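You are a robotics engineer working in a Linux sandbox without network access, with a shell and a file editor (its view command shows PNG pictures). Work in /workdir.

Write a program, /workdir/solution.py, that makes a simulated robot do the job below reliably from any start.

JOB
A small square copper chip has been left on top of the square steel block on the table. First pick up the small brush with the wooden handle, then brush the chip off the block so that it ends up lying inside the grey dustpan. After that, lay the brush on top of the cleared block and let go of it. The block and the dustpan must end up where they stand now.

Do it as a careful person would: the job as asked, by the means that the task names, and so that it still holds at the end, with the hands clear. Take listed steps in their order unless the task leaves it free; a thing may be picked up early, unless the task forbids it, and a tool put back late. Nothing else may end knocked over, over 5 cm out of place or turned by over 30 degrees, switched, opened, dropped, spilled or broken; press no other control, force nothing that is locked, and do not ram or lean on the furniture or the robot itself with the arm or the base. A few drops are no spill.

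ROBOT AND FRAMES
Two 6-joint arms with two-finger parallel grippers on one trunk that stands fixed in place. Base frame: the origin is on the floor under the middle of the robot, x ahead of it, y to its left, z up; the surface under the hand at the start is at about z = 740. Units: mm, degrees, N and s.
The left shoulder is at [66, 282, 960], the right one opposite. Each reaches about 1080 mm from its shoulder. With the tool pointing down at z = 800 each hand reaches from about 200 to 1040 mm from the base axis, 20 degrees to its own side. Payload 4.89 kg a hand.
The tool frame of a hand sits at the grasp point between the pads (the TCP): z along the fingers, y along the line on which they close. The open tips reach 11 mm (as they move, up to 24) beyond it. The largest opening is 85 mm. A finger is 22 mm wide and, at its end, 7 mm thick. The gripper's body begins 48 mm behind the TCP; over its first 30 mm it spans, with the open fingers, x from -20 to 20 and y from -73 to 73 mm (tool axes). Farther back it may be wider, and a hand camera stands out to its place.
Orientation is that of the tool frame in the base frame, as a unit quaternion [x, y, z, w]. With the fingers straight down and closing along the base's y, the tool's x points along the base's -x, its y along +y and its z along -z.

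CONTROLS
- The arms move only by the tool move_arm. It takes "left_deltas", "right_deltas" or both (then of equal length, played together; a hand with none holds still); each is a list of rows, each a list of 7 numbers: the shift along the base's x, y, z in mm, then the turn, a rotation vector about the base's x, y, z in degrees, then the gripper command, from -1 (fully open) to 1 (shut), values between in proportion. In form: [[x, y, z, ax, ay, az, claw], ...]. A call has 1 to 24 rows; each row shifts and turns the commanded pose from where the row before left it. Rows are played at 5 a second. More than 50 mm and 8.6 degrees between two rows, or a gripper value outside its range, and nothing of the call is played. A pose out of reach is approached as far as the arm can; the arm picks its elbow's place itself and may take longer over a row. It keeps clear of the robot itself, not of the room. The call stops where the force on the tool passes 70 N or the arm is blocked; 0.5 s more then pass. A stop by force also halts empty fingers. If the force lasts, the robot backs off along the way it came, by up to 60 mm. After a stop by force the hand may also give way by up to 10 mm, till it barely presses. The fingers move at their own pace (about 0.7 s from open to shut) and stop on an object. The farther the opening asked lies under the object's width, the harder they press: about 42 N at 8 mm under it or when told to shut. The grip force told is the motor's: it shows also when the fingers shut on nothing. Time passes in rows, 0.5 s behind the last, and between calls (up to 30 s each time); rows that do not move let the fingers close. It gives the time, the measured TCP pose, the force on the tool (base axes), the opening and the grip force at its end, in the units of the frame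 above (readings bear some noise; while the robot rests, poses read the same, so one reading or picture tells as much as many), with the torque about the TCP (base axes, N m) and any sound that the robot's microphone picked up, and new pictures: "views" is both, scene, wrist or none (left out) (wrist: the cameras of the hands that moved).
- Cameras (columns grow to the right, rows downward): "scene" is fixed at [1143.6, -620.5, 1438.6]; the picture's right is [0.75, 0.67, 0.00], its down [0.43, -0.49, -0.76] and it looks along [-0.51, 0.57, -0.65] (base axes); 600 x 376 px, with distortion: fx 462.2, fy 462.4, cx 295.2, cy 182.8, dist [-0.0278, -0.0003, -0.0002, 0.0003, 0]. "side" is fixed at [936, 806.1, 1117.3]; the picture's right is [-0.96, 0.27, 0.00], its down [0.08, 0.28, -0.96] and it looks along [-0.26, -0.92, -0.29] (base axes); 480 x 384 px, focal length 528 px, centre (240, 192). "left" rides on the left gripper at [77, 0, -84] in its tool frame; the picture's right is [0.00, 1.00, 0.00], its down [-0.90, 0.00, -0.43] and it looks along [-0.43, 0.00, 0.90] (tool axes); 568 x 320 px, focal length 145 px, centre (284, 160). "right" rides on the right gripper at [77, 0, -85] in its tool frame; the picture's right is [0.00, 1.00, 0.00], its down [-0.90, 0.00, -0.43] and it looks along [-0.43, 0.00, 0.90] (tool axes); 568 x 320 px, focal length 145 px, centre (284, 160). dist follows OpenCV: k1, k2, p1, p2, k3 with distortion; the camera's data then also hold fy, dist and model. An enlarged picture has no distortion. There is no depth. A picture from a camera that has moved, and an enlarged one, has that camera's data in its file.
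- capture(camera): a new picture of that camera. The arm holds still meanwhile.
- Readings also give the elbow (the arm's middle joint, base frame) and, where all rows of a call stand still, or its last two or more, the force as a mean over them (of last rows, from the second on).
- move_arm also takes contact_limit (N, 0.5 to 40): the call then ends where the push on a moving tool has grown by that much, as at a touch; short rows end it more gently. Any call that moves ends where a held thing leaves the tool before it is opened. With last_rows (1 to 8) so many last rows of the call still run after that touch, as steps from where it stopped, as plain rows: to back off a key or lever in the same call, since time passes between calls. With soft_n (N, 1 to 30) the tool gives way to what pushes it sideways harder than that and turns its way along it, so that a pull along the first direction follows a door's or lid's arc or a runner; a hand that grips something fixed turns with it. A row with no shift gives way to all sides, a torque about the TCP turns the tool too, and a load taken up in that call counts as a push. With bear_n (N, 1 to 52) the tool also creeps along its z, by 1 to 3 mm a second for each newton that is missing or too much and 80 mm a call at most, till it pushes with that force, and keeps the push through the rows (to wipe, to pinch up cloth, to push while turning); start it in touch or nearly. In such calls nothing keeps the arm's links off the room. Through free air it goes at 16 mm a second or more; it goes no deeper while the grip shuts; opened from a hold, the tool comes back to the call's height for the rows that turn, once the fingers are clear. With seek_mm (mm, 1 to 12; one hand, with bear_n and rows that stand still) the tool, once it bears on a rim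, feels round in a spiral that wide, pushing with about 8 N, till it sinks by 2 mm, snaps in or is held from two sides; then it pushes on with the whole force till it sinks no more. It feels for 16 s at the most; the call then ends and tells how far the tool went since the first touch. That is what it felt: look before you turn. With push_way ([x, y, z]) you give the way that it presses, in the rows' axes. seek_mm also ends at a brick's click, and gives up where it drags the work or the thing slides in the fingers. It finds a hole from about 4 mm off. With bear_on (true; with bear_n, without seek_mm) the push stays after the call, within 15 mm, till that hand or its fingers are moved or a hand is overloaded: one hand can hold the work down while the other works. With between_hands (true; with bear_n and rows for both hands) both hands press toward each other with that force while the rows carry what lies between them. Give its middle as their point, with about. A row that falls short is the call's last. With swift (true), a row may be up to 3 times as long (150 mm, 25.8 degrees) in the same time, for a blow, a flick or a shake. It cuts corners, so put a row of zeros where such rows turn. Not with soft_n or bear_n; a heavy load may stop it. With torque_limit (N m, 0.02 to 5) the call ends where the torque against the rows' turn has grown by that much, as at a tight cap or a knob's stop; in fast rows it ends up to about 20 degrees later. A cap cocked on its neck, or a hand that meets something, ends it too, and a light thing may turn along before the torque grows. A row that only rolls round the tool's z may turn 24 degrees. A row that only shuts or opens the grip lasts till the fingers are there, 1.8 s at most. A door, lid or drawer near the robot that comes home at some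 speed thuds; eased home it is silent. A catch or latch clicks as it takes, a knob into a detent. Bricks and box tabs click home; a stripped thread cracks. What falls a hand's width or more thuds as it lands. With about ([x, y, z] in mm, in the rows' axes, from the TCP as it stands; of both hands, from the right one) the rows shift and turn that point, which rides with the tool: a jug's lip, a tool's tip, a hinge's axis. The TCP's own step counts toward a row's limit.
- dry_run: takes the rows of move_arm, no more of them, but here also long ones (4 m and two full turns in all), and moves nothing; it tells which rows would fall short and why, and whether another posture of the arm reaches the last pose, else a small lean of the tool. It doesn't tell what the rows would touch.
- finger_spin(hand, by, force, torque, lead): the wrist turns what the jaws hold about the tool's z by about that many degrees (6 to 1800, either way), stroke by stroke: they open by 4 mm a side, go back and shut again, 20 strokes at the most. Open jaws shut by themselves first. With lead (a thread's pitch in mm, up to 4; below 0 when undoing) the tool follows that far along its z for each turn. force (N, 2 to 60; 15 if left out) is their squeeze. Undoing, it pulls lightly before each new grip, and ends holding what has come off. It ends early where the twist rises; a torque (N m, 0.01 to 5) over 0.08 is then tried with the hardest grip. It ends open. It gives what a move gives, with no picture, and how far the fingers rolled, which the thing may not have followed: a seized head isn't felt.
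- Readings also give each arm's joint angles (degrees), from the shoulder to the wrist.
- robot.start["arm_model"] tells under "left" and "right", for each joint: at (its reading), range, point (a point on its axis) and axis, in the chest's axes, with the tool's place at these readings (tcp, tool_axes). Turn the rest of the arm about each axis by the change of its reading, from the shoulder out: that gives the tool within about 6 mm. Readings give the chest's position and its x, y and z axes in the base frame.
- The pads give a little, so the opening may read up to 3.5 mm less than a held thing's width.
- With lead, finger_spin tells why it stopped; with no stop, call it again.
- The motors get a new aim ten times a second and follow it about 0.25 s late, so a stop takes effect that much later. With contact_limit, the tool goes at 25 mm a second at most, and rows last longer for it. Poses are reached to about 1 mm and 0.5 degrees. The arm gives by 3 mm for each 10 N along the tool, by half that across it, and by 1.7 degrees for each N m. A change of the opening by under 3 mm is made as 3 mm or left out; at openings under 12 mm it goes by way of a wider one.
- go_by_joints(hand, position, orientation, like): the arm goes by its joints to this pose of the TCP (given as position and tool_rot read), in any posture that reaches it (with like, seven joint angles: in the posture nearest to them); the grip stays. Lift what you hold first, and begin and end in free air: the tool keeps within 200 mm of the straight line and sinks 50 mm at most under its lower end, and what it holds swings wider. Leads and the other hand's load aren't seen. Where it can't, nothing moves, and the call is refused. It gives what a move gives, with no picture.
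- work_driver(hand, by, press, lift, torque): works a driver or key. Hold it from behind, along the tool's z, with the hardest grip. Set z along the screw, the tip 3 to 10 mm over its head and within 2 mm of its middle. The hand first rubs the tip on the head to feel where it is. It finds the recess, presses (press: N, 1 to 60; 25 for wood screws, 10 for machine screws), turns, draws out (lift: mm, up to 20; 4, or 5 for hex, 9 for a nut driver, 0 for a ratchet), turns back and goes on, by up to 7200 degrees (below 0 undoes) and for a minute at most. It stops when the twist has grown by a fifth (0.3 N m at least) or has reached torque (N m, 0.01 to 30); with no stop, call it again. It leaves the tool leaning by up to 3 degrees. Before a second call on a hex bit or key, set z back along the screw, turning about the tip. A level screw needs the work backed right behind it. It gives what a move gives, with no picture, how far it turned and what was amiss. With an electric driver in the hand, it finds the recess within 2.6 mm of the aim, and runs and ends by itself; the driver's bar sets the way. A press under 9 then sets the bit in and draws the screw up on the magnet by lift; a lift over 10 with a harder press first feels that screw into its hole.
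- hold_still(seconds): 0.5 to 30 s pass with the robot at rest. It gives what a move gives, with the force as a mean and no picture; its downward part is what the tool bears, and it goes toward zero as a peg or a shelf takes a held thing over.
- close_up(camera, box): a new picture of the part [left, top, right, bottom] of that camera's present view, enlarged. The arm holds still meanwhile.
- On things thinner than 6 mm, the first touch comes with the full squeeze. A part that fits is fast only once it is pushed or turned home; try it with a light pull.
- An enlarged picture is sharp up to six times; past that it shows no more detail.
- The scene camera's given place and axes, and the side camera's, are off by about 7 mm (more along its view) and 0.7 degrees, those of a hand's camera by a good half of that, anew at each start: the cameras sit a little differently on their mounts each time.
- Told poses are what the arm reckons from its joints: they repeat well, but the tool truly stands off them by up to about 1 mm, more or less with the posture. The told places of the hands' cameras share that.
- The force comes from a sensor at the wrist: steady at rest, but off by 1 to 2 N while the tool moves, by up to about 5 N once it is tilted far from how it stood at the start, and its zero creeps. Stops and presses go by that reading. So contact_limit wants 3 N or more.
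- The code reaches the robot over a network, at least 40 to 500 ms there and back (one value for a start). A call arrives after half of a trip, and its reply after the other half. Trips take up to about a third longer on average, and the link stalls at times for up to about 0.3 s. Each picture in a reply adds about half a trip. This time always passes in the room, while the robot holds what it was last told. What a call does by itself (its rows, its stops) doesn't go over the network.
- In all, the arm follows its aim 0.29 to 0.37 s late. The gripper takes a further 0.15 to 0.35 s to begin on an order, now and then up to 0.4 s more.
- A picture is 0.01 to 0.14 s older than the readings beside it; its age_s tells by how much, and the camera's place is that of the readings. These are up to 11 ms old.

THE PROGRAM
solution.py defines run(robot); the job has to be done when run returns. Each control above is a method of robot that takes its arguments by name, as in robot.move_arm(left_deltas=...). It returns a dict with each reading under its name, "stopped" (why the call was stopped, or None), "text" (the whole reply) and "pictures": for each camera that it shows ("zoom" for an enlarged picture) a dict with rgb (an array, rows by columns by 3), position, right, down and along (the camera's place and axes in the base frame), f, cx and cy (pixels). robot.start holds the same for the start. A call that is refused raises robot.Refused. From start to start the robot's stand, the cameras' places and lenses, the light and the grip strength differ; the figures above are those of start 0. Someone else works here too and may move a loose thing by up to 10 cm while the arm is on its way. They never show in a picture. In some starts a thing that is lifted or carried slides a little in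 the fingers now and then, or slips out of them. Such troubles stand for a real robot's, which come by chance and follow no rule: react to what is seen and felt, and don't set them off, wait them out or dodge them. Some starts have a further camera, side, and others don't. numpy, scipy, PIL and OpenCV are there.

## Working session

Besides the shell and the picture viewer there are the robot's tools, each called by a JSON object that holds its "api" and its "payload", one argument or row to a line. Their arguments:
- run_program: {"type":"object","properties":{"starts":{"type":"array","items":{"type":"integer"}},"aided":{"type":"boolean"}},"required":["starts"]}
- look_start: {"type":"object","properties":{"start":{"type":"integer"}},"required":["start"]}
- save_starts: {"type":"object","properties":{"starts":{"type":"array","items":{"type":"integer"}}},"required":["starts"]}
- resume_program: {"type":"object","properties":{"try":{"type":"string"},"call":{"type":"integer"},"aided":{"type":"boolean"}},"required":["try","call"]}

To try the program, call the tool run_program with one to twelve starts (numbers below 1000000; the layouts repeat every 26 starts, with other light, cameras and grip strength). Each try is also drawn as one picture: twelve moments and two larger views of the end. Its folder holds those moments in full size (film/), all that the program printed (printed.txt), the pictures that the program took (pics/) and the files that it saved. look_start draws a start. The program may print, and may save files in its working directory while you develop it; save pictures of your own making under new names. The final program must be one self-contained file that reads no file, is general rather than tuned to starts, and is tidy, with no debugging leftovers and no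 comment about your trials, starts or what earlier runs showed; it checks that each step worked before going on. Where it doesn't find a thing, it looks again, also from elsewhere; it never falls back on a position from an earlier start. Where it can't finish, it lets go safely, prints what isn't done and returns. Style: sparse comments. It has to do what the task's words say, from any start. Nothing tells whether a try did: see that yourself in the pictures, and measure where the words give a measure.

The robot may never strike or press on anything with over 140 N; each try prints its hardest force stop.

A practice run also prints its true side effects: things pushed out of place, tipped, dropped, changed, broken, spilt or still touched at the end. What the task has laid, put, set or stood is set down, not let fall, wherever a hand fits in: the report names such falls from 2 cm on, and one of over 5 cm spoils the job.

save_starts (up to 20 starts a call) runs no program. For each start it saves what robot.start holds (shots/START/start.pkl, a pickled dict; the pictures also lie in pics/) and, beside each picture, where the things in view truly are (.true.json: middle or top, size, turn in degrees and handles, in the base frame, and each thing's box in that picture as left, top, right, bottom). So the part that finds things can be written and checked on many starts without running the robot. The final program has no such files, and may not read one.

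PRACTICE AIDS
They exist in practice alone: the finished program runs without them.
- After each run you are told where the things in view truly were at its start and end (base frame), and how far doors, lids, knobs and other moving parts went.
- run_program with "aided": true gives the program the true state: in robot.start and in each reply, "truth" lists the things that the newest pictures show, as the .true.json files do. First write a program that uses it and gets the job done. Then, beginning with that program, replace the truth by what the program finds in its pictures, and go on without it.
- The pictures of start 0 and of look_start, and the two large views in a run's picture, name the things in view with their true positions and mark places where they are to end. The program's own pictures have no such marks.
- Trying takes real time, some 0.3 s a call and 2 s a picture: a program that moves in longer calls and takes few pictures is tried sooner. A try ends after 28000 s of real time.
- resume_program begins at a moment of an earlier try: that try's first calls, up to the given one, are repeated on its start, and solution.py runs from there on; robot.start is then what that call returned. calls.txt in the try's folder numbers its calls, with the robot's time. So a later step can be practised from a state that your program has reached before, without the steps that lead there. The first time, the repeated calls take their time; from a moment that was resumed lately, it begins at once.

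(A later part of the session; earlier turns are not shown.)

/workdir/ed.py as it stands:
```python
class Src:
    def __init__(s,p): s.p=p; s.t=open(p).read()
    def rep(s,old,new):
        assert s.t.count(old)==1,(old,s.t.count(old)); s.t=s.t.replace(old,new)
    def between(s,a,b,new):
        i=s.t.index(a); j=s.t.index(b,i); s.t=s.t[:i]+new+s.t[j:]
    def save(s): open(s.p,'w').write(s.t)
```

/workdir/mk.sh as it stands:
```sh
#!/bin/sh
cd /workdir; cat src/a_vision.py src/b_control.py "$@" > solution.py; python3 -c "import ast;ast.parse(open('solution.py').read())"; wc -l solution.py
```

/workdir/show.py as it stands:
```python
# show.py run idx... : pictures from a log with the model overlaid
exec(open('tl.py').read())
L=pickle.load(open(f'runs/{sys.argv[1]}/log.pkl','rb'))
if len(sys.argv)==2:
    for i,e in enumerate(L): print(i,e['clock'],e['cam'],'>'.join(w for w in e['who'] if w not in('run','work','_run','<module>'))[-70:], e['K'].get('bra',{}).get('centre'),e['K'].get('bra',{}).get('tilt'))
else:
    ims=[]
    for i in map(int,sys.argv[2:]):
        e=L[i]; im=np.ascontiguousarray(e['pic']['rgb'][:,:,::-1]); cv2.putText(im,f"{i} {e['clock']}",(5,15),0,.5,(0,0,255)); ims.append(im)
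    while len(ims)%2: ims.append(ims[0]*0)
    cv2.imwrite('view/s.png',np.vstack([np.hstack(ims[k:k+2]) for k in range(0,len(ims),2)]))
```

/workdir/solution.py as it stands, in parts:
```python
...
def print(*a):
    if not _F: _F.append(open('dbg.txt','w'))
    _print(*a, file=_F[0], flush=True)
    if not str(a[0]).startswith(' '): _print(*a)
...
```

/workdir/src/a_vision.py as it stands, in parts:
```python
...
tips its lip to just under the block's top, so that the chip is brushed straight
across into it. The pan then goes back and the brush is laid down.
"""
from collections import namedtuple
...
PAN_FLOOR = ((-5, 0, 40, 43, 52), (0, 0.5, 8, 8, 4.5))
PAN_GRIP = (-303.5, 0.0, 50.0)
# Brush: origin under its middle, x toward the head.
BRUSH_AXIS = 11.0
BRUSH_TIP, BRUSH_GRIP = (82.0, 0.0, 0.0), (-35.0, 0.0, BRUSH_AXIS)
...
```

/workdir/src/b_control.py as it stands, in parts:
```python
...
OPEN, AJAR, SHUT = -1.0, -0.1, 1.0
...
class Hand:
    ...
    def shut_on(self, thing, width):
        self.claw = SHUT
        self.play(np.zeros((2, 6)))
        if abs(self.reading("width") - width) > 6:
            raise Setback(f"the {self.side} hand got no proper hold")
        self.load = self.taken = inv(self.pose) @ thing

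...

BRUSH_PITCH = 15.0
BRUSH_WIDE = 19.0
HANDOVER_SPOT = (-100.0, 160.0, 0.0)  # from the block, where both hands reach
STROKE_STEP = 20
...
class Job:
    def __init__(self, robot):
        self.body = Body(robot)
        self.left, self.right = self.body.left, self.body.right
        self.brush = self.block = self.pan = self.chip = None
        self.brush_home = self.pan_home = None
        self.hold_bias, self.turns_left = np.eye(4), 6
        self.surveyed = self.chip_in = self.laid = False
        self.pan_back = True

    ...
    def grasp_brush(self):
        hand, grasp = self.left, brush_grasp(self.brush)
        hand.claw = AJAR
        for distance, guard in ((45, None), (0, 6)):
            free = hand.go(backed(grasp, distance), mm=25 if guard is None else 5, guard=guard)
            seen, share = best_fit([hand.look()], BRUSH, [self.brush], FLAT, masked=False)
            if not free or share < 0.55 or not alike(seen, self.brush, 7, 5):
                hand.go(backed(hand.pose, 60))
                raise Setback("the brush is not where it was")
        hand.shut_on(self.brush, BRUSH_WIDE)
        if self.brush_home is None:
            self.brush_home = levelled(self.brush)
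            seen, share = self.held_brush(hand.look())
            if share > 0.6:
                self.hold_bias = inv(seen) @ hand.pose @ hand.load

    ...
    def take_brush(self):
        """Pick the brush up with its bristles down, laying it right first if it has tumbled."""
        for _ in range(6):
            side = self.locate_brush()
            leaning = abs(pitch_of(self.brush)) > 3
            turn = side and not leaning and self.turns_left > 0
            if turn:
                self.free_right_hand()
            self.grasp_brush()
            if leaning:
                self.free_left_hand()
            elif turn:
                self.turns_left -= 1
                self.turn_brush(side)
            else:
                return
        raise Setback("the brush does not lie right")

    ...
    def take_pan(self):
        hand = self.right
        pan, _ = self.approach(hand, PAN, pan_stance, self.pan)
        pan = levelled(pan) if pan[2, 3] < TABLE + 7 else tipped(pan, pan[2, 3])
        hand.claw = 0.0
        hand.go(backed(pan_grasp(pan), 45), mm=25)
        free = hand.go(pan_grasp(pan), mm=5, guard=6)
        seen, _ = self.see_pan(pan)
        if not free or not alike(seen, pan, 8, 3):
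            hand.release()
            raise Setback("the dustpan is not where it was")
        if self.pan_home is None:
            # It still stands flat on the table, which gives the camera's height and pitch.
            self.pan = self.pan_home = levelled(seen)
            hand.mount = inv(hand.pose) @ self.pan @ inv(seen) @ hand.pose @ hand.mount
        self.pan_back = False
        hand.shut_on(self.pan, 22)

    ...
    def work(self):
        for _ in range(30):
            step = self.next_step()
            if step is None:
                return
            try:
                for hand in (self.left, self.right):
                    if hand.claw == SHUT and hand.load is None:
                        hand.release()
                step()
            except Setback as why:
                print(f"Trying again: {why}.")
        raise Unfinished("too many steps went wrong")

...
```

```bash
cd /workdir && grep -v "low share\|sink" runs/025_start10/dbg.txt | sed 's/| block.*//; s/the commanded.*//' | cut -c1-130 | head -62; grep -o 'grip [0-9.]*' runs/025_start10/dbg.txt | head -3; python3 show.py 025_start10 | grep -n "grasp_brush\|locate_brush " | awk '{print $2,$(NF-3),$(NF-2),$(NF-1),$NF}' | tr '\n' ';'
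```

```text
     8.6 see_chip     True brush [ -8.6  12.  -19.9] p-0/0 
     8.6 survey        brush [ -8.6  12.  -19.9] p-0/0 
    20.2 locate_brush 0 brush [0.5 0.4 0.3] p-0/0 
    31.3 grasp_brush   brush [ 0.5  0.4 -0.7] p-0/0 
   STOP 33.8 stopped in row 5 (left hand): the held thing left the tool; 
Trying again: the left hand lost its hold.
    45.9 locate_brush 1 brush [-0.4  2.7  1.3] p0/90 
    55.5 grasp_brush   brush [-0.4  2.7  1.3] p0/90 
   STOP 57.8 stopped in row 5 (left hand): the held thing left the tool; 
    57.8 turn_brush RAISED the left hand lost its hold
Trying again: the left hand lost its hold.
    69.8 locate_brush 1 brush [0.  2.7 1.3] p0/90 
    79.6 grasp_brush   brush [0.  2.7 1.3] p0/90 
   STOP 81.6 stopped in row 5 (left hand): the held thing left the tool; 
    81.6 turn_brush RAISED the left hand lost its hold
Trying again: the left hand lost its hold.
    93.6 locate_brush 1 brush [-0.5  2.   1.3] p0/90 
   103.2 grasp_brush   brush [0.5 3.  1.3] p0/91 
   STOP 105.5 stopped in row 5 (left hand): the held thing left the tool; 
   105.5 turn_brush RAISED the left hand lost its hold
Trying again: the left hand lost its hold.
   114.5 locate_brush -1 brush [-0.3  2.   0.3] p0/180 
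   124.1 grasp_brush   brush [-1.3  3.  -0.7] p0/180 
   STOP 126.3 stopped in row 5 (left hand): the held thing left the tool; 
   126.3 turn_brush RAISED the left hand lost its hold
Trying again: the left hand lost its hold.
   141.9 locate_brush -1 brush [-1.   1.5  0.3] p0/180 
   151.6 grasp_brush   brush [ 0.   2.5 -0.7] p0/180 
   STOP 153.6 stopped in row 5 (left hand): the held thing left the tool; 
   153.6 turn_brush RAISED the left hand lost its hold
Trying again: the left hand lost its hold.
   162.8 locate_brush -1 brush [0.1 2.8 0.3] p0/180 
   172.5 grasp_brush   brush [ 0.1  2.8 -0.7] p0/180 
   218.6 turn_brush    brush [0.6 3.1 1.3] p0/90 
   226.7 locate_brush -1 brush [1.7 1.6 1.3] p0/90 
   236.3 grasp_brush   brush [1.7 2.6 1.3] p0/90 
   240.1 check_hold    brush [ 0.1  1.8 -1.7] p18/90 
   240.1 see_chip     True brush [ 0.1  1.8 -1.7] p18/90 
   254.6 take_pan      brush [ 0.1  1.8 -1.7] p18/90 
   260.9 move_pan     True brush [ 0.1  1.8 -1.7] p18/90 
   264.6 move_pan     True brush [ 0.1  1.8 -1.7] p18/90 
   267.4 move_pan     True brush [ 0.1  1.8 -1.7] p18/90 
   270.2 move_pan     True brush [ 0.1  1.8 -1.7] p18/90 
   274.1 move_pan     True brush [ 0.1  1.8 -1.7] p18/90 
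   277.1 check_hold    brush [ 0.4  1.2 -2.3] p15/90 
   279.1 see_chip     True brush [ 0.4  1.2 -2.3] p15/90 
   295.0 touch_down   -0.3 brush [-0.1  1.   6.6] p15/90 
INJECT short stroke
   298.6 stroke        brush [ 0.6  1.3 -2.6] p15/90 
   302.2 check_hold    brush [ 0.1  1.6 -2.1] p15/90 
   304.2 see_chip     True brush [ 0.1  1.6 -2.1] p15/90 
   322.1 touch_down   -2.5 brush [-0.1  2.   7.8] p15/90 
   326.4 stroke        brush [ 0.1  2.  -3.7] p16/90 
   331.2 check_hold    brush [ 0.7  1.3 -2.8] p13/90 
   334.5 see_chip     True brush [ 0.7  1.3 -2.8] p13/90 
   339.9 move_pan     True brush [ 0.7  1.3 -1.8] p13/90 
   345.3 move_pan     True brush [ 0.7  1.3 -1.8] p13/90 
   351.9 see_chip     True brush [ 0.7  1.3 -1.8] p13/90 
   355.0 check_hold    brush [ 0.3  1.2 -2.3] p16/90 
   375.3 touch_down   -2.8 brush [-0.2  0.4  8.9] p0/90 
   379.6 set_down      brush [0.6 0.1 1.3] p-0/90 
   385.6 locate_brush -1 brush [0.2 2.5 1.3] p0/90 
grip 41.1
grip 41.0
grip 41.2
20.2 [780.0, 285.0, 750.0] 0;23.8 [780.0, 285.0, 750.0] 0;28.0 [780.0, 285.0, 750.0] 0;31.3 [780.0, 285.0, 751.0] 0;45.9 [768.0, 290.0, 749.0] 90;49.5 [768.0, 290.0, 749.0] 90;53.5 [768.0, 290.0, 749.0] 90;69.8 [753.0, 294.0, 749.0] 90;73.4 [753.0, 294.0, 749.0] 90;77.5 [753.0, 294.0, 749.0] 90;93.6 [722.0, 298.0, 749.0] 90;97.2 [722.0, 298.0, 749.0] 90;101.2 [722.0, 298.0, 749.0] 90;114.5 [695.0, 293.0, 750.0] 180;118.1 [695.0, 293.0, 750.0] 180;122.0 [695.0, 293.0, 750.0] 180;141.9 [704.0, 299.0, 750.0] 180;145.7 [704.0, 299.0, 750.0] 180;149.6 [704.0, 299.0, 750.0] 180;162.8 [690.0, 300.0, 750.0] 180;166.3 [690.0, 300.0, 750.0] 180;170.5 [690.0, 300.0, 750.0] 180;226.7 [699.0, 227.0, 749.0] 90;230.3 [699.0, 227.0, 749.0] 90;234.2 [699.0, 227.0, 749.0] 90;385.6 [799.0, 73.0, 779.0] 90;
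```

View /workdir/runs/025_start10/film.png

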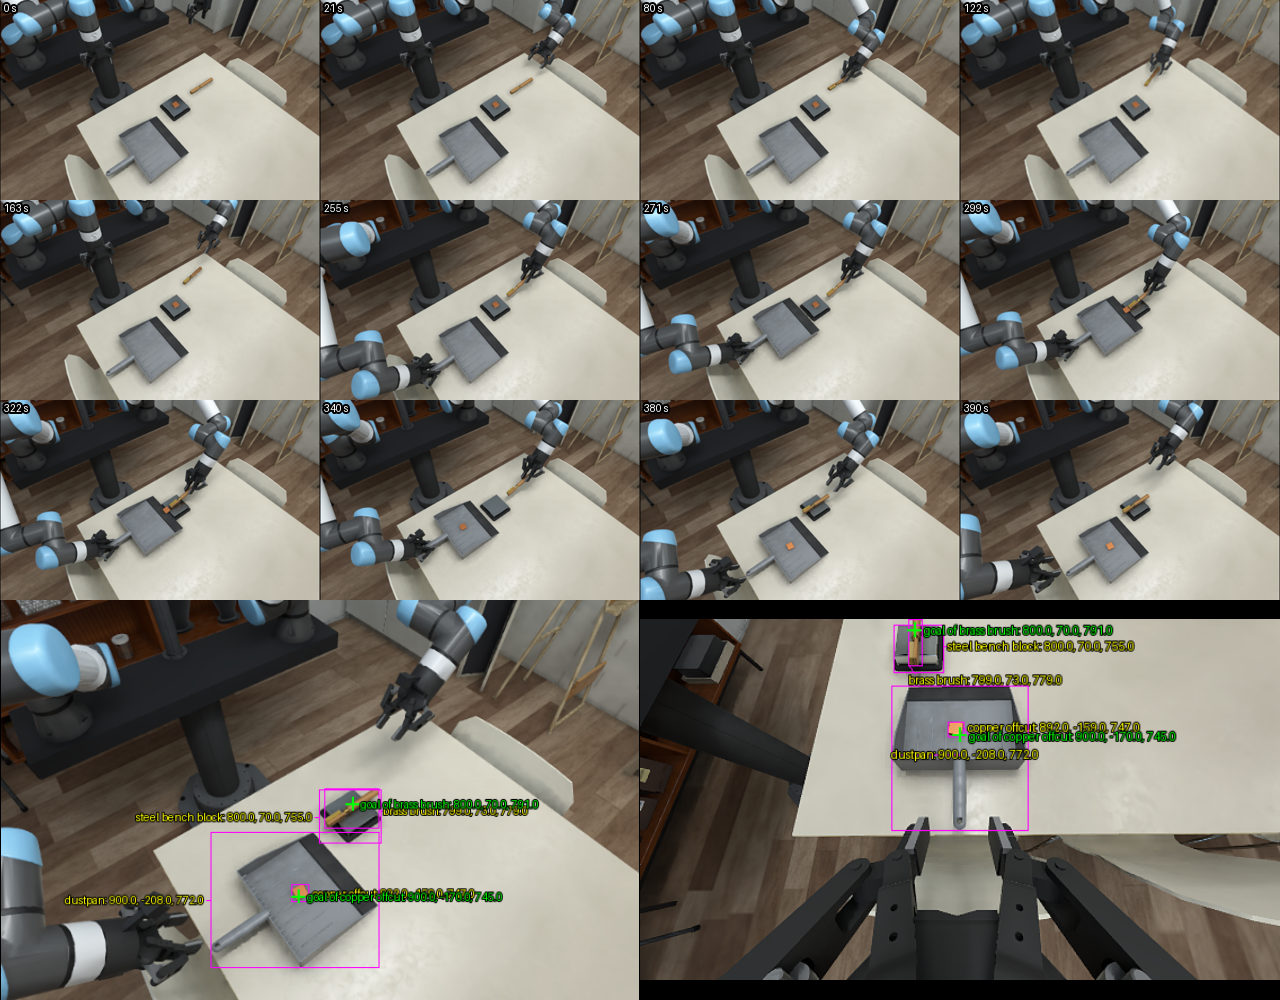

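```bash
cd /workdir && python3 - <<'EOF'
from ed import Src
s=Src('src/b_control.py')
s.rep("self.hold_bias, self.turns_left = np.eye(4), 6","self.hold_bias = np.eye(4)  # what the hand's camera makes of a known hold\n        self.turn_tries = 15")
s.rep("self.turns_left > 0","self.turn_tries > 0")
s.rep("self.turns_left -= 1","self.turn_tries -= 1")
s.rep("for _ in range(30):","for _ in range(50):")
s.rep("        hand.claw = 0.0\n","        hand.claw = AJAR\n")
s.rep("hand.shut_on(self.pan, 22)","hand.shut_on(self.pan, PAN_HANDLE_WIDE)")
s.rep("BRUSH_WIDE = 19.0\n","")
s.rep("BRUSH_PITCH = 15.0\n","BRUSH_PITCH = 15.0\n")
s.save()
s=Src('src/a_vision.py')
s.rep("PAN_GRIP = (-303.5, 0.0, 50.0)","PAN_GRIP, PAN_HANDLE_WIDE = (-303.5, 0.0, 50.0), 22.0")
s.rep("BRUSH_AXIS = 11.0","BRUSH_AXIS, BRUSH_WIDE = 11.0, 19.0")
s.rep("""across into it. The pan then goes back and the brush is laid down.
""","""across into it. The pan then goes back and the brush is laid down. Things are
found by fitting their outlines to the pictures; a step that fails is tried anew.
""")
s.save()
EOF
./mk.sh; awk 'length>100{print FILENAME": "FNR}' solution.py; python3 - <<'EOF'
import ast,re,collections
src=open('/workdir/solution.py').read(); t=ast.parse(src)
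words=collections.Counter(re.findall(r'[A-Za-z_]\w*',src))
names=set()
for n in ast.walk(t):
    if isinstance(n,(ast.FunctionDef,ast.ClassDef)): names.add(n.name)
    if isinstance(n,ast.Name) and isinstance(n.ctx,ast.Store): names.add(n.id)
    if isinstance(n,ast.alias): names.add(n.asname or n.name)
print('used once:',[n for n in names if words[n]<2])
print([m for m in ("dark","warm","red","wood","copper","thing","black") if src.count('"%s"'%m)<2])
EOF
cat > judge.py <<'EOF'
import sys,glob,re,collections
c=collections.Counter()
for r in sys.argv[1:]:
    for d in sorted(glob.glob(f'runs/{r}_start*')):
        t=open(d+'/printed.txt').read().strip().splitlines()
        c.update(t); c['runs']+=1
print(*c.most_common(),sep='\n')
EOF
```

```text
1096 solution.py
used once: []
[]
```

{"api": "run_program", "payload": {
  "starts": [100,101,102,103,104,105,106,107,108,109,110,111]
}}

```text
start 100: the program ran to its end; ended at 136 s after 81 calls; force stops 0; side effects: none; picture: runs/026_start100/film.png
truly, at the start (base frame, mm): brass brush middle [780.0, 235.0, 750.0], turned -180.0 degrees; copper offcut middle [800.0, 20.0, 773.0], turned 90.0 degrees; dustpan top [900.0, -220.0, 745.0], turned 90.0 degrees; steel bench block middle [800.0, 20.0, 755.0], turned 90.0 degrees; dustpan middle [900.0, -258.0, 772.0], turned 90.0 degrees
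truly, at the end (base frame, mm): brass brush middle [800.0, 21.0, 780.0], turned 179.0 degrees; copper offcut middle [896.0, -207.0, 747.0], turned 90.0 degrees; dustpan top [901.0, -221.0, 745.0], turned 90.0 degrees; steel bench block middle [800.0, 20.0, 755.0], turned 90.0 degrees; dustpan middle [901.0, -259.0, 772.0], turned 90.0 degrees
Done.

start 101: the program ran to its end; ended at 139 s after 81 calls; force stops 0; side effects: none; picture: runs/026_start101/film.png
truly, at the start (base frame, mm): brass brush middle [780.0, 235.0, 750.0], turned -180.0 degrees; copper offcut middle [800.0, 20.0, 773.0], turned 90.0 degrees; dustpan top [900.0, -220.0, 745.0], turned 90.0 degrees; steel bench block middle [800.0, 20.0, 755.0], turned 90.0 degrees; dustpan middle [900.0, -258.0, 772.0], turned 90.0 degrees
truly, at the end (base frame, mm): brass brush middle [799.0, 23.0, 780.0], turned 180.0 degrees; copper offcut middle [899.0, -204.0, 747.0], turned 91.0 degrees; dustpan top [901.0, -219.0, 745.0], turned 90.0 degrees; steel bench block middle [800.0, 20.0, 755.0], turned 90.0 degrees; dustpan middle [901.0, -257.0, 772.0], turned 90.0 degrees
Done.

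start 102: the program ran to its end; ended at 121 s after 78 calls; force stops 0; side effects: none; picture: runs/026_start102/film.png
truly, at the start (base frame, mm): brass brush middle [780.0, 235.0, 750.0], turned -180.0 degrees; copper offcut middle [800.0, 20.0, 773.0], turned 90.0 degrees; dustpan top [900.0, -220.0, 745.0], turned 90.0 degrees; steel bench block middle [800.0, 20.0, 755.0], turned 90.0 degrees; dustpan middle [900.0, -258.0, 772.0], turned 90.0 degrees
truly, at the end (base frame, mm): brass brush middle [800.0, 21.0, 780.0], turned 179.0 degrees; copper offcut middle [899.0, -208.0, 747.0], turned 91.0 degrees; dustpan top [900.0, -219.0, 745.0], turned 90.0 degrees; steel bench block middle [800.0, 20.0, 755.0], turned 90.0 degrees; dustpan middle [900.0, -257.0, 772.0], turned 90.0 degrees
Done.

start 103: the program ran to its end; ended at 127 s after 79 calls; force stops 0; side effects: none; picture: runs/026_start103/film.png
truly, at the start (base frame, mm): brass brush middle [780.0, 235.0, 750.0], turned -180.0 degrees; copper offcut middle [800.0, 20.0, 773.0], turned 90.0 degrees; dustpan top [900.0, -220.0, 745.0], turned 90.0 degrees; steel bench block middle [800.0, 20.0, 755.0], turned 90.0 degrees; dustpan middle [900.0, -258.0, 772.0], turned 90.0 degrees
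truly, at the end (base frame, mm): brass brush middle [800.0, 22.0, 780.0], turned -180.0 degrees; copper offcut middle [902.0, -207.0, 747.0], turned 90.0 degrees; dustpan top [901.0, -220.0, 745.0], turned 90.0 degrees; steel bench block middle [800.0, 20.0, 755.0], turned 90.0 degrees; dustpan middle [901.0, -258.0, 772.0], turned 90.0 degrees
Done.

start 104: the program ran to its end; ended at 130 s after 78 calls; force stops 0; side effects: none; picture: runs/026_start104/film.png
truly, at the start (base frame, mm): brass brush middle [780.0, 185.0, 750.0], turned -180.0 degrees; copper offcut middle [800.0, -30.0, 773.0], turned 90.0 degrees; dustpan top [900.0, -270.0, 745.0], turned 90.0 degrees; steel bench block middle [800.0, -30.0, 755.0], turned 90.0 degrees
truly, at the end (base frame, mm): brass brush middle [801.0, -28.0, 780.0], turned 180.0 degrees; copper offcut middle [898.0, -257.0, 747.0], turned 90.0 degrees; dustpan top [900.0, -270.0, 745.0], turned 90.0 degrees; steel bench block middle [800.0, -30.0, 755.0], turned 90.0 degrees; dustpan middle [900.0, -308.0, 772.0], turned 90.0 degrees
Done.

start 105: the program ran to its end; ended at 459 s after 226 calls; force stops 0; side effects: none; picture: runs/026_start105/film.png
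truly, at the start (base frame, mm): brass brush middle [780.0, 285.0, 750.0], turned -180.0 degrees; copper offcut middle [800.0, 70.0, 773.0], turned 90.0 degrees; dustpan top [900.0, -170.0, 745.0], turned 90.0 degrees; steel bench block middle [800.0, 70.0, 755.0], turned 90.0 degrees; dustpan middle [900.0, -208.0, 772.0], turned 90.0 degrees
truly, at the end (base frame, mm): brass brush middle [800.0, 70.0, 780.0], turned 180.0 degrees; copper offcut middle [894.0, -156.0, 747.0], turned 91.0 degrees; dustpan top [901.0, -170.0, 745.0], turned 90.0 degrees; steel bench block middle [800.0, 70.0, 755.0], turned 90.0 degrees; dustpan middle [901.0, -208.0, 772.0], turned 90.0 degrees
Trying again: the left hand lost its hold.
Trying again: the left hand lost its hold.
Trying again: the left hand lost its hold.
Trying again: the left hand lost its hold.
Trying again: the left hand lost its hold.
Trying again: the left hand lost its hold.
Done.

start 106: the program ran to its end; ended at 127 s after 78 calls; force stops 0; side effects: none; picture: runs/026_start106/film.png
truly, at the start (base frame, mm): brass brush middle [780.0, 235.0, 750.0], turned -180.0 degrees; copper offcut middle [800.0, 20.0, 773.0], turned 90.0 degrees; dustpan top [900.0, -220.0, 745.0], turned 90.0 degrees; steel bench block middle [800.0, 20.0, 755.0], turned 90.0 degrees; dustpan middle [900.0, -258.0, 772.0], turned 90.0 degrees
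truly, at the end (base frame, mm): brass brush middle [800.0, 21.0, 780.0], turned 180.0 degrees; copper offcut middle [901.0, -207.0, 747.0], turned 90.0 degrees; dustpan top [900.0, -220.0, 745.0], turned 90.0 degrees; steel bench block middle [800.0, 20.0, 755.0], turned 90.0 degrees; dustpan middle [900.0, -258.0, 772.0], turned 90.0 degrees
Done.

start 107: the program ran to its end; ended at 161 s after 79 calls; force stops 0; side effects: none; picture: runs/026_start107/film.png
truly, at the start (base frame, mm): brass brush middle [780.0, 185.0, 750.0], turned -180.0 degrees; copper offcut middle [800.0, -30.0, 773.0], turned 90.0 degrees; dustpan top [900.0, -270.0, 745.0], turned 90.0 degrees; steel bench block middle [800.0, -30.0, 755.0], turned 90.0 degrees
truly, at the end (base frame, mm): brass brush middle [800.0, -29.0, 780.0], turned 180.0 degrees; copper offcut middle [896.0, -254.0, 747.0], turned 90.0 degrees; dustpan top [901.0, -269.0, 745.0], turned 90.0 degrees; steel bench block middle [800.0, -30.0, 755.0], turned 90.0 degrees; dustpan middle [901.0, -307.0, 772.0], turned 90.0 degrees
Done.

start 108: the program ran to its end; ended at 197 s after 106 calls; force stops 0; side effects: none; picture: runs/026_start108/film.png
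truly, at the start (base frame, mm): brass brush middle [780.0, 285.0, 750.0], turned -180.0 degrees; copper offcut middle [800.0, 70.0, 773.0], turned 90.0 degrees; dustpan top [900.0, -170.0, 745.0], turned 90.0 degrees; steel bench block middle [800.0, 70.0, 755.0], turned 90.0 degrees
truly, at the end (base frame, mm): brass brush middle [801.0, 72.0, 780.0], turned 179.0 degrees; copper offcut middle [893.0, -155.0, 747.0], turned 91.0 degrees; dustpan top [900.0, -170.0, 745.0], turned 90.0 degrees; steel bench block middle [800.0, 70.0, 755.0], turned 90.0 degrees; dustpan middle [900.0, -208.0, 772.0], turned 90.0 degrees
Trying again: the brush is not where it was.
Done.

start 109: the program ran to its end; ended at 134 s after 87 calls; force stops 0; side effects: none; picture: runs/026_start109/film.png
truly, at the start (base frame, mm): brass brush middle [780.0, 235.0, 750.0], turned -180.0 degrees; copper offcut middle [800.0, 20.0, 773.0], turned 90.0 degrees; dustpan top [900.0, -220.0, 745.0], turned 90.0 degrees; steel bench block middle [800.0, 20.0, 755.0], turned 90.0 degrees; dustpan middle [900.0, -258.0, 772.0], turned 90.0 degrees
truly, at the end (base frame, mm): brass brush middle [802.0, 23.0, 780.0], turned 180.0 degrees; copper offcut middle [895.0, -202.0, 747.0], turned 91.0 degrees; dustpan top [900.0, -220.0, 745.0], turned 90.0 degrees; steel bench block middle [800.0, 20.0, 755.0], turned 90.0 degrees; dustpan middle [900.0, -258.0, 772.0], turned 90.0 degrees
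Trying again: the brush is not where it was.
Done.

start 110: the program ran to its end; ended at 133 s after 76 calls; force stops 0; side effects: none; picture: runs/026_start110/film.png
truly, at the start (base frame, mm): brass brush middle [780.0, 185.0, 750.0], turned -180.0 degrees; copper offcut middle [800.0, -30.0, 773.0], turned 90.0 degrees; dustpan top [900.0, -270.0, 745.0], turned 90.0 degrees; steel bench block middle [800.0, -30.0, 755.0], turned 90.0 degrees; dustpan middle [900.0, -308.0, 772.0], turned 90.0 degrees
truly, at the end (base frame, mm): brass brush middle [801.0, -27.0, 780.0], turned -179.0 degrees; copper offcut middle [897.0, -257.0, 747.0], turned 90.0 degrees; dustpan top [900.0, -270.0, 745.0], turned 90.0 degrees; steel bench block middle [800.0, -30.0, 755.0], turned 90.0 degrees; dustpan middle [900.0, -308.0, 772.0], turned 90.0 degrees
Done.

start 111: the program ran to its end; ended at 145 s after 82 calls; force stops 0; side effects: none; picture: runs/026_start111/film.png
truly, at the start (base frame, mm): brass brush middle [780.0, 285.0, 750.0], turned -180.0 degrees; copper offcut middle [800.0, 70.0, 773.0], turned 90.0 degrees; dustpan top [900.0, -170.0, 745.0], turned 90.0 degrees; steel bench block middle [800.0, 70.0, 755.0], turned 90.0 degrees; dustpan middle [900.0, -208.0, 772.0], turned 90.0 degrees
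truly, at the end (base frame, mm): brass brush middle [799.0, 72.0, 780.0], turned 180.0 degrees; copper offcut middle [897.0, -157.0, 747.0], turned 90.0 degrees; dustpan top [899.0, -170.0, 745.0], turned 90.0 degrees; steel bench block middle [800.0, 70.0, 755.0], turned 90.0 degrees; dustpan middle [899.0, -208.0, 772.0], turned 90.0 degrees
Done.
```

View /workdir/runs/026_start105/film.png

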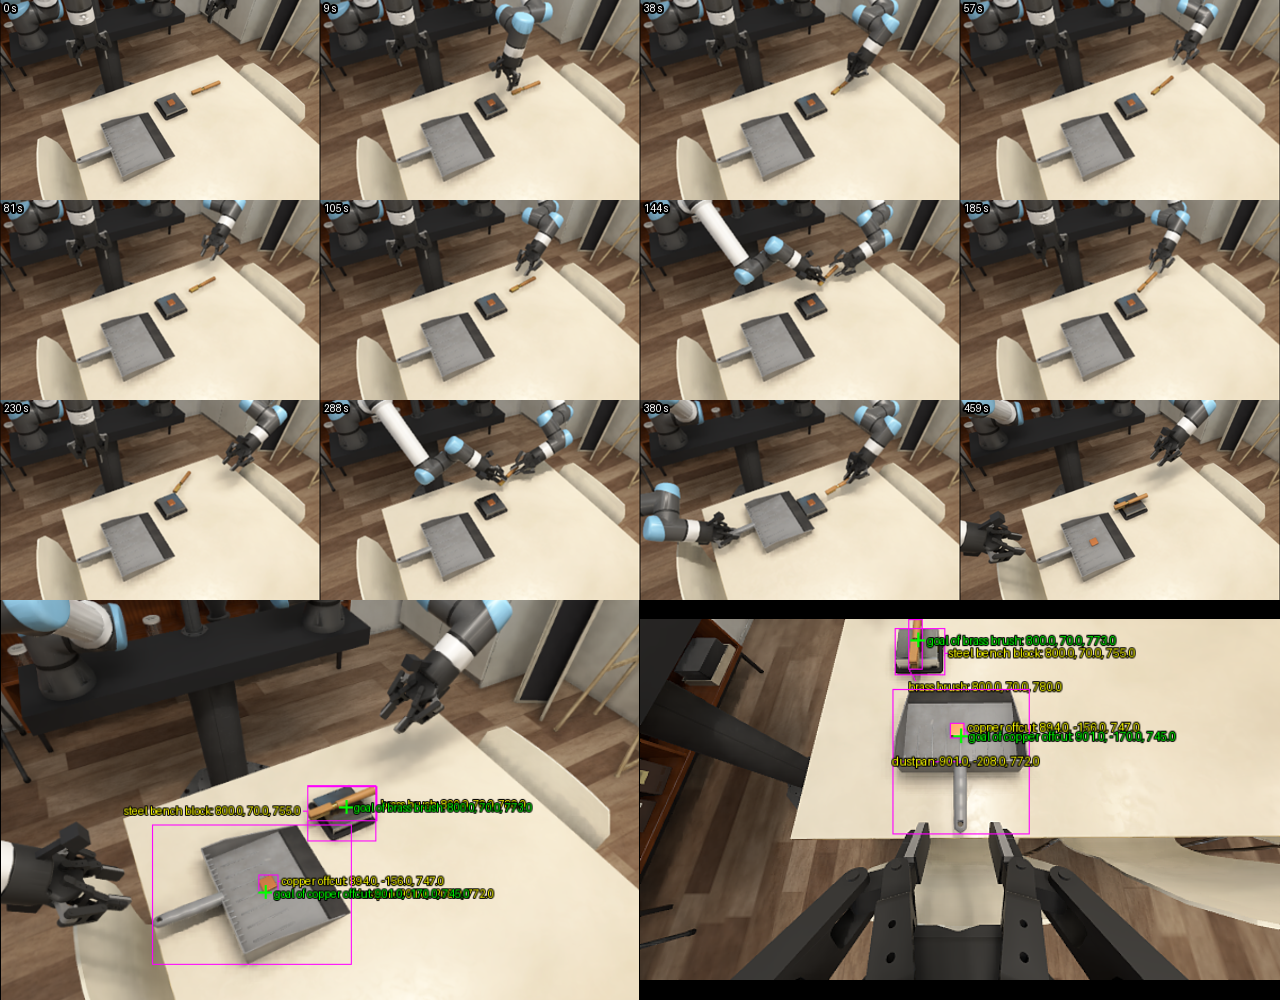

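View /workdir/runs/026_start110/film.png

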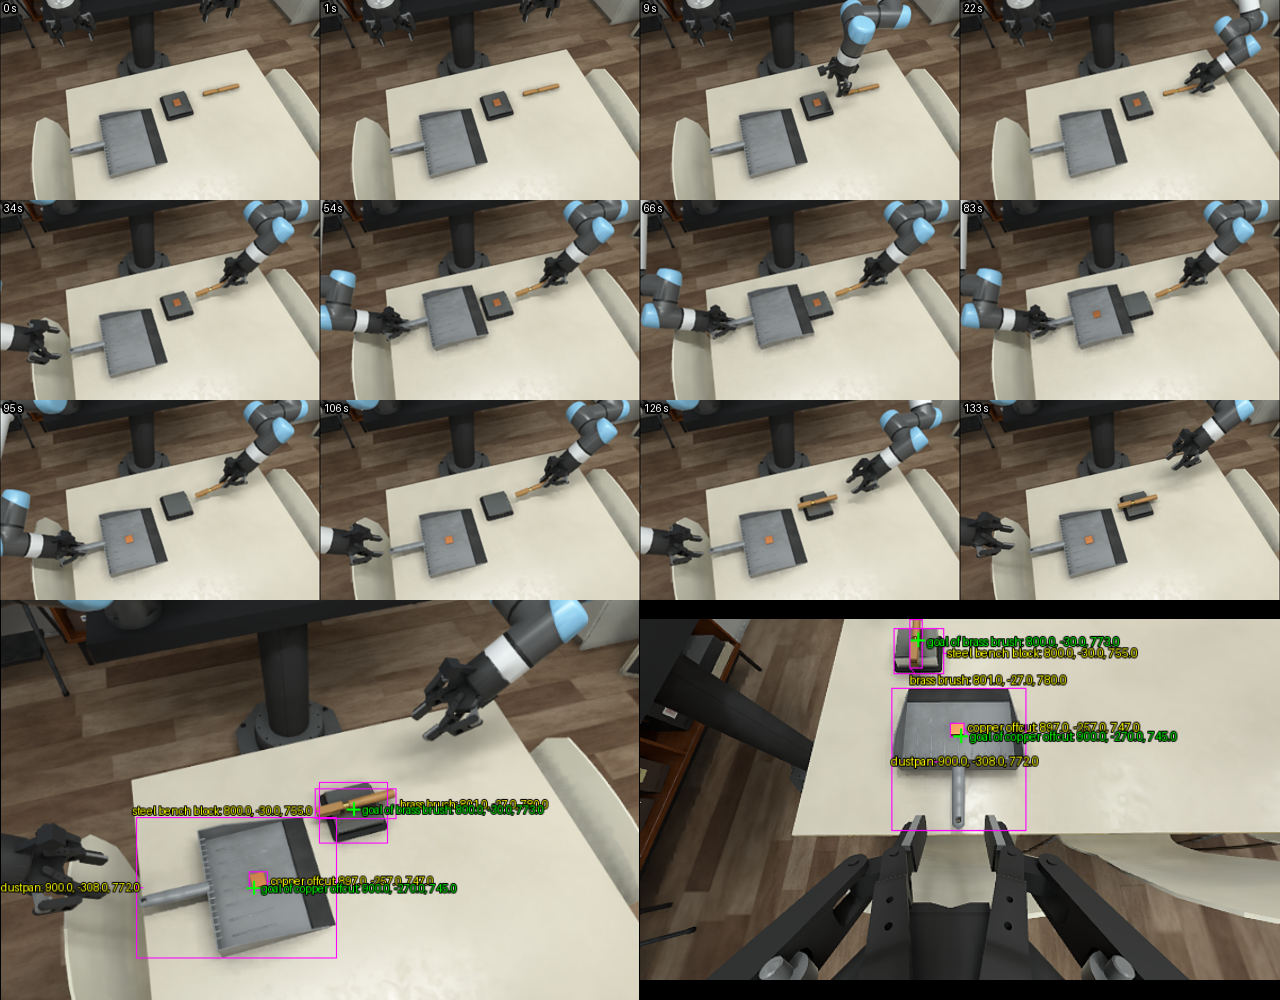

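```bash
cd /workdir; cp solution.py good_026.py; ls runs/026_start105/pics | grep -v json | tr '\n' ' '
```

```text
000_left.png 000_right.png 000_scene.png 000_side.png 001_scene.png 002_scene.png 003_scene.png 005_left.png 008_left.png 009_scene.png 011_left.png 014_left.png 016_left.png 019_left.png 021_left.png 024_left.png 031_left.png 035_scene.png 037_left.png 040_left.png 043_left.png 045_left.png 048_left.png 056_left.png 059_left.png 061_left.png 064_left.png 066_left.png 074_left.png 077_left.png 079_left.png 082_left.png 084_left.png 113_left.png 115_left.png 118_left.png 120_left.png 127_left.png 129_left.png 132_left.png 134_left.png 136_left.png 144_left.png 146_left.png 148_left.png 151_left.png 153_left.png 160_left.png 162_left.png 164_left.png 166_left.png 169_left.png 194_left.png 196_left.png 198_left.png 200_left.png 204_left.png 206_right.png 209_right.png 211_right.png 214_right.png 216_right.png 218_right.png 220_right.png 222_left.png 223_right.png 232_right.png 236_left.png 237_right.png 238_right.png 239_right.png 241_right.png 243_right.png 245_right.png 250_right.png 252_left.png 263_left.png 265_left.png 
```

{"api": "run_program", "payload": {
  "starts": [1112,1113,1114,1115,1116,1117,1118,1119,1120,1121,1122,1123]
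}}

```text
start 1112: the program ran to its end; ended at 225 s after 136 calls; force stops 0; side effects: none; picture: runs/027_start1112/film.png
truly, at the start (base frame, mm): brass brush middle [780.0, 235.0, 750.0], turned -180.0 degrees; copper offcut middle [800.0, 20.0, 773.0], turned 90.0 degrees; dustpan top [900.0, -220.0, 745.0], turned 90.0 degrees; steel bench block middle [800.0, 20.0, 755.0], turned 90.0 degrees; dustpan middle [900.0, -258.0, 772.0], turned 90.0 degrees
truly, at the end (base frame, mm): brass brush middle [800.0, 24.0, 780.0], turned 180.0 degrees; copper offcut middle [895.0, -203.0, 747.0], turned 90.0 degrees; dustpan top [901.0, -220.0, 745.0], turned 90.0 degrees; steel bench block middle [800.0, 20.0, 755.0], turned 90.0 degrees; dustpan middle [901.0, -258.0, 772.0], turned 90.0 degrees
Trying again: the brush is not where it was.
Trying again: the left hand lost its hold.
Trying again: the dustpan slid in the fingers.
Trying again: the dustpan slid in the fingers.
Done.

start 1113: the program ran to its end; ended at 127 s after 80 calls; force stops 0; side effects: none; picture: runs/027_start1113/film.png
truly, at the start (base frame, mm): brass brush middle [780.0, 235.0, 750.0], turned -180.0 degrees; copper offcut middle [800.0, 20.0, 773.0], turned 90.0 degrees; dustpan top [900.0, -220.0, 745.0], turned 90.0 degrees; steel bench block middle [800.0, 20.0, 755.0], turned 90.0 degrees; dustpan middle [900.0, -258.0, 772.0], turned 90.0 degrees
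truly, at the end (base frame, mm): brass brush middle [800.0, 23.0, 780.0], turned -180.0 degrees; copper offcut middle [900.0, -207.0, 747.0], turned 90.0 degrees; dustpan top [901.0, -220.0, 745.0], turned 90.0 degrees; steel bench block middle [800.0, 20.0, 755.0], turned 90.0 degrees; dustpan middle [900.0, -258.0, 772.0], turned 90.0 degrees
Done.

start 1114: the program ran to its end; ended at 132 s after 86 calls; force stops 0; side effects: none; picture: runs/027_start1114/film.png
truly, at the start (base frame, mm): brass brush middle [780.0, 235.0, 750.0], turned -180.0 degrees; copper offcut middle [800.0, 20.0, 773.0], turned 90.0 degrees; dustpan top [900.0, -220.0, 745.0], turned 90.0 degrees; steel bench block middle [800.0, 20.0, 755.0], turned 90.0 degrees; dustpan middle [900.0, -258.0, 772.0], turned 90.0 degrees
truly, at the end (base frame, mm): brass brush middle [799.0, 22.0, 780.0], turned 180.0 degrees; copper offcut middle [897.0, -209.0, 747.0], turned 90.0 degrees; dustpan top [900.0, -220.0, 745.0], turned 90.0 degrees; steel bench block middle [800.0, 20.0, 755.0], turned 90.0 degrees; dustpan middle [900.0, -258.0, 772.0], turned 90.0 degrees
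Trying again: the brush is not where it was.
Done.

start 1115: the program ran to its end; ended at 211 s after 128 calls; force stops 0; side effects: none; picture: runs/027_start1115/film.png
truly, at the start (base frame, mm): brass brush middle [780.0, 235.0, 750.0], turned -180.0 degrees; copper offcut middle [800.0, 20.0, 773.0], turned 90.0 degrees; dustpan top [900.0, -220.0, 745.0], turned 90.0 degrees; steel bench block middle [800.0, 20.0, 755.0], turned 90.0 degrees; dustpan middle [900.0, -258.0, 772.0], turned 90.0 degrees
truly, at the end (base frame, mm): brass brush middle [801.0, 22.0, 780.0], turned 180.0 degrees; copper offcut middle [892.0, -204.0, 747.0], turned 91.0 degrees; dustpan top [901.0, -220.0, 745.0], turned 90.0 degrees; steel bench block middle [800.0, 20.0, 755.0], turned 90.0 degrees; dustpan middle [901.0, -258.0, 772.0], turned 90.0 degrees
Trying again: the left hand lost its hold.
Trying again: the dustpan slid in the fingers.
Trying again: the dustpan slid in the fingers.
Done.

start 1116: the program ran to its end; ended at 140 s after 94 calls; force stops 0; side effects: none; picture: runs/027_start1116/film.png
truly, at the start (base frame, mm): brass brush middle [780.0, 235.0, 750.0], turned -180.0 degrees; copper offcut middle [800.0, 20.0, 773.0], turned 90.0 degrees; dustpan top [900.0, -220.0, 745.0], turned 90.0 degrees; steel bench block middle [800.0, 20.0, 755.0], turned 90.0 degrees
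truly, at the end (base frame, mm): brass brush middle [801.0, 22.0, 780.0], turned -180.0 degrees; copper offcut middle [903.0, -210.0, 747.0], turned 90.0 degrees; dustpan top [901.0, -220.0, 745.0], turned 90.0 degrees; steel bench block middle [800.0, 20.0, 755.0], turned 90.0 degrees; dustpan middle [901.0, -258.0, 772.0], turned 90.0 degrees
Trying again: the brush is not where it was.
Done.

start 1117: the program ran to its end; ended at 128 s after 83 calls; force stops 0; side effects: none; picture: runs/027_start1117/film.png
truly, at the start (base frame, mm): brass brush middle [780.0, 235.0, 750.0], turned -180.0 degrees; copper offcut middle [800.0, 20.0, 773.0], turned 90.0 degrees; dustpan top [900.0, -220.0, 745.0], turned 90.0 degrees; steel bench block middle [800.0, 20.0, 755.0], turned 90.0 degrees
truly, at the end (base frame, mm): brass brush middle [800.0, 26.0, 780.0], turned 180.0 degrees; copper offcut middle [899.0, -202.0, 747.0], turned 90.0 degrees; dustpan top [899.0, -220.0, 745.0], turned 90.0 degrees; steel bench block middle [800.0, 20.0, 755.0], turned 90.0 degrees; dustpan middle [900.0, -258.0, 772.0], turned 90.0 degrees
Done.

start 1118: the program ran to its end; ended at 150 s after 100 calls; force stops 0; side effects: none; picture: runs/027_start1118/film.png
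truly, at the start (base frame, mm): brass brush middle [780.0, 185.0, 750.0], turned -180.0 degrees; copper offcut middle [800.0, -30.0, 773.0], turned 90.0 degrees; dustpan top [900.0, -270.0, 745.0], turned 90.0 degrees; steel bench block middle [800.0, -30.0, 755.0], turned 90.0 degrees; dustpan middle [900.0, -308.0, 772.0], turned 90.0 degrees
truly, at the end (base frame, mm): brass brush middle [800.0, -24.0, 780.0], turned 180.0 degrees; copper offcut middle [895.0, -250.0, 747.0], turned 91.0 degrees; dustpan top [901.0, -270.0, 745.0], turned 90.0 degrees; steel bench block middle [800.0, -30.0, 755.0], turned 90.0 degrees; dustpan middle [900.0, -308.0, 772.0], turned 90.0 degrees
Trying again: the brush is not where it was.
Done.

start 1119: the program ran to its end; ended at 149 s after 99 calls; force stops 0; side effects: none; picture: runs/027_start1119/film.png
truly, at the start (base frame, mm): brass brush middle [780.0, 285.0, 750.0], turned -180.0 degrees; copper offcut middle [800.0, 70.0, 773.0], turned 90.0 degrees; dustpan top [900.0, -170.0, 745.0], turned 90.0 degrees; steel bench block middle [800.0, 70.0, 755.0], turned 90.0 degrees; dustpan middle [900.0, -208.0, 772.0], turned 90.0 degrees
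truly, at the end (base frame, mm): brass brush middle [801.0, 73.0, 780.0], turned 180.0 degrees; copper offcut middle [890.0, -153.0, 747.0], turned 91.0 degrees; dustpan top [898.0, -169.0, 745.0], turned 90.0 degrees; steel bench block middle [800.0, 70.0, 755.0], turned 90.0 degrees; dustpan middle [898.0, -207.0, 772.0], turned 90.0 degrees
Trying again: the brush is not where it was.
Trying again: the left hand lost its hold.
Done.

start 1120: the program ran to its end; ended at 156 s after 78 calls; force stops 0; side effects: none; picture: runs/027_start1120/film.png
truly, at the start (base frame, mm): brass brush middle [780.0, 235.0, 750.0], turned -180.0 degrees; copper offcut middle [800.0, 20.0, 773.0], turned 90.0 degrees; dustpan top [900.0, -220.0, 745.0], turned 90.0 degrees; steel bench block middle [800.0, 20.0, 755.0], turned 90.0 degrees; dustpan middle [900.0, -258.0, 772.0], turned 90.0 degrees
truly, at the end (base frame, mm): brass brush middle [799.0, 21.0, 780.0], turned -179.0 degrees; copper offcut middle [898.0, -206.0, 747.0], turned 90.0 degrees; dustpan top [901.0, -220.0, 745.0], turned 90.0 degrees; steel bench block middle [800.0, 20.0, 755.0], turned 90.0 degrees; dustpan middle [901.0, -258.0, 772.0], turned 90.0 degrees
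Done.

start 1121: the program ran to its end; ended at 148 s after 94 calls; force stops 0; side effects: none; picture: runs/027_start1121/film.png
truly, at the start (base frame, mm): brass brush middle [780.0, 185.0, 750.0], turned -180.0 degrees; copper offcut middle [800.0, -30.0, 773.0], turned 90.0 degrees; dustpan top [900.0, -270.0, 745.0], turned 90.0 degrees; steel bench block middle [800.0, -30.0, 755.0], turned 90.0 degrees
truly, at the end (base frame, mm): brass brush middle [800.0, -28.0, 780.0], turned 180.0 degrees; copper offcut middle [896.0, -255.0, 747.0], turned 91.0 degrees; dustpan top [899.0, -270.0, 745.0], turned 90.0 degrees; steel bench block middle [800.0, -30.0, 755.0], turned 90.0 degrees; dustpan middle [899.0, -308.0, 772.0], turned 90.0 degrees
Trying again: the brush is not where it was.
Done.

start 1122: the program ran to its end; ended at 173 s after 93 calls; force stops 0; side effects: none; picture: runs/027_start1122/film.png
truly, at the start (base frame, mm): brass brush middle [780.0, 285.0, 750.0], turned -180.0 degrees; copper offcut middle [800.0, 70.0, 773.0], turned 90.0 degrees; dustpan top [900.0, -170.0, 745.0], turned 90.0 degrees; steel bench block middle [800.0, 70.0, 755.0], turned 90.0 degrees; dustpan middle [900.0, -208.0, 772.0], turned 90.0 degrees
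truly, at the end (base frame, mm): brass brush middle [799.0, 73.0, 780.0], turned 180.0 degrees; copper offcut middle [895.0, -157.0, 747.0], turned 91.0 degrees; dustpan top [898.0, -170.0, 745.0], turned 90.0 degrees; steel bench block middle [800.0, 70.0, 755.0], turned 90.0 degrees; dustpan middle [898.0, -207.0, 772.0], turned 90.0 degrees
Trying again: the brush is not where it was.
Done.

start 1123: the program ran to its end; ended at 139 s after 78 calls; force stops 0; side effects: none; picture: runs/027_start1123/film.png
truly, at the start (base frame, mm): brass brush middle [780.0, 235.0, 750.0], turned -180.0 degrees; copper offcut middle [800.0, 20.0, 773.0], turned 90.0 degrees; dustpan top [900.0, -220.0, 745.0], turned 90.0 degrees; steel bench block middle [800.0, 20.0, 755.0], turned 90.0 degrees
truly, at the end (base frame, mm): brass brush middle [801.0, 21.0, 780.0], turned 180.0 degrees; copper offcut middle [898.0, -209.0, 747.0], turned 90.0 degrees; dustpan top [899.0, -221.0, 745.0], turned 90.0 degrees; steel bench block middle [800.0, 20.0, 755.0], turned 90.0 degrees; dustpan middle [899.0, -258.0, 772.0], turned 90.0 degrees
Done.
```

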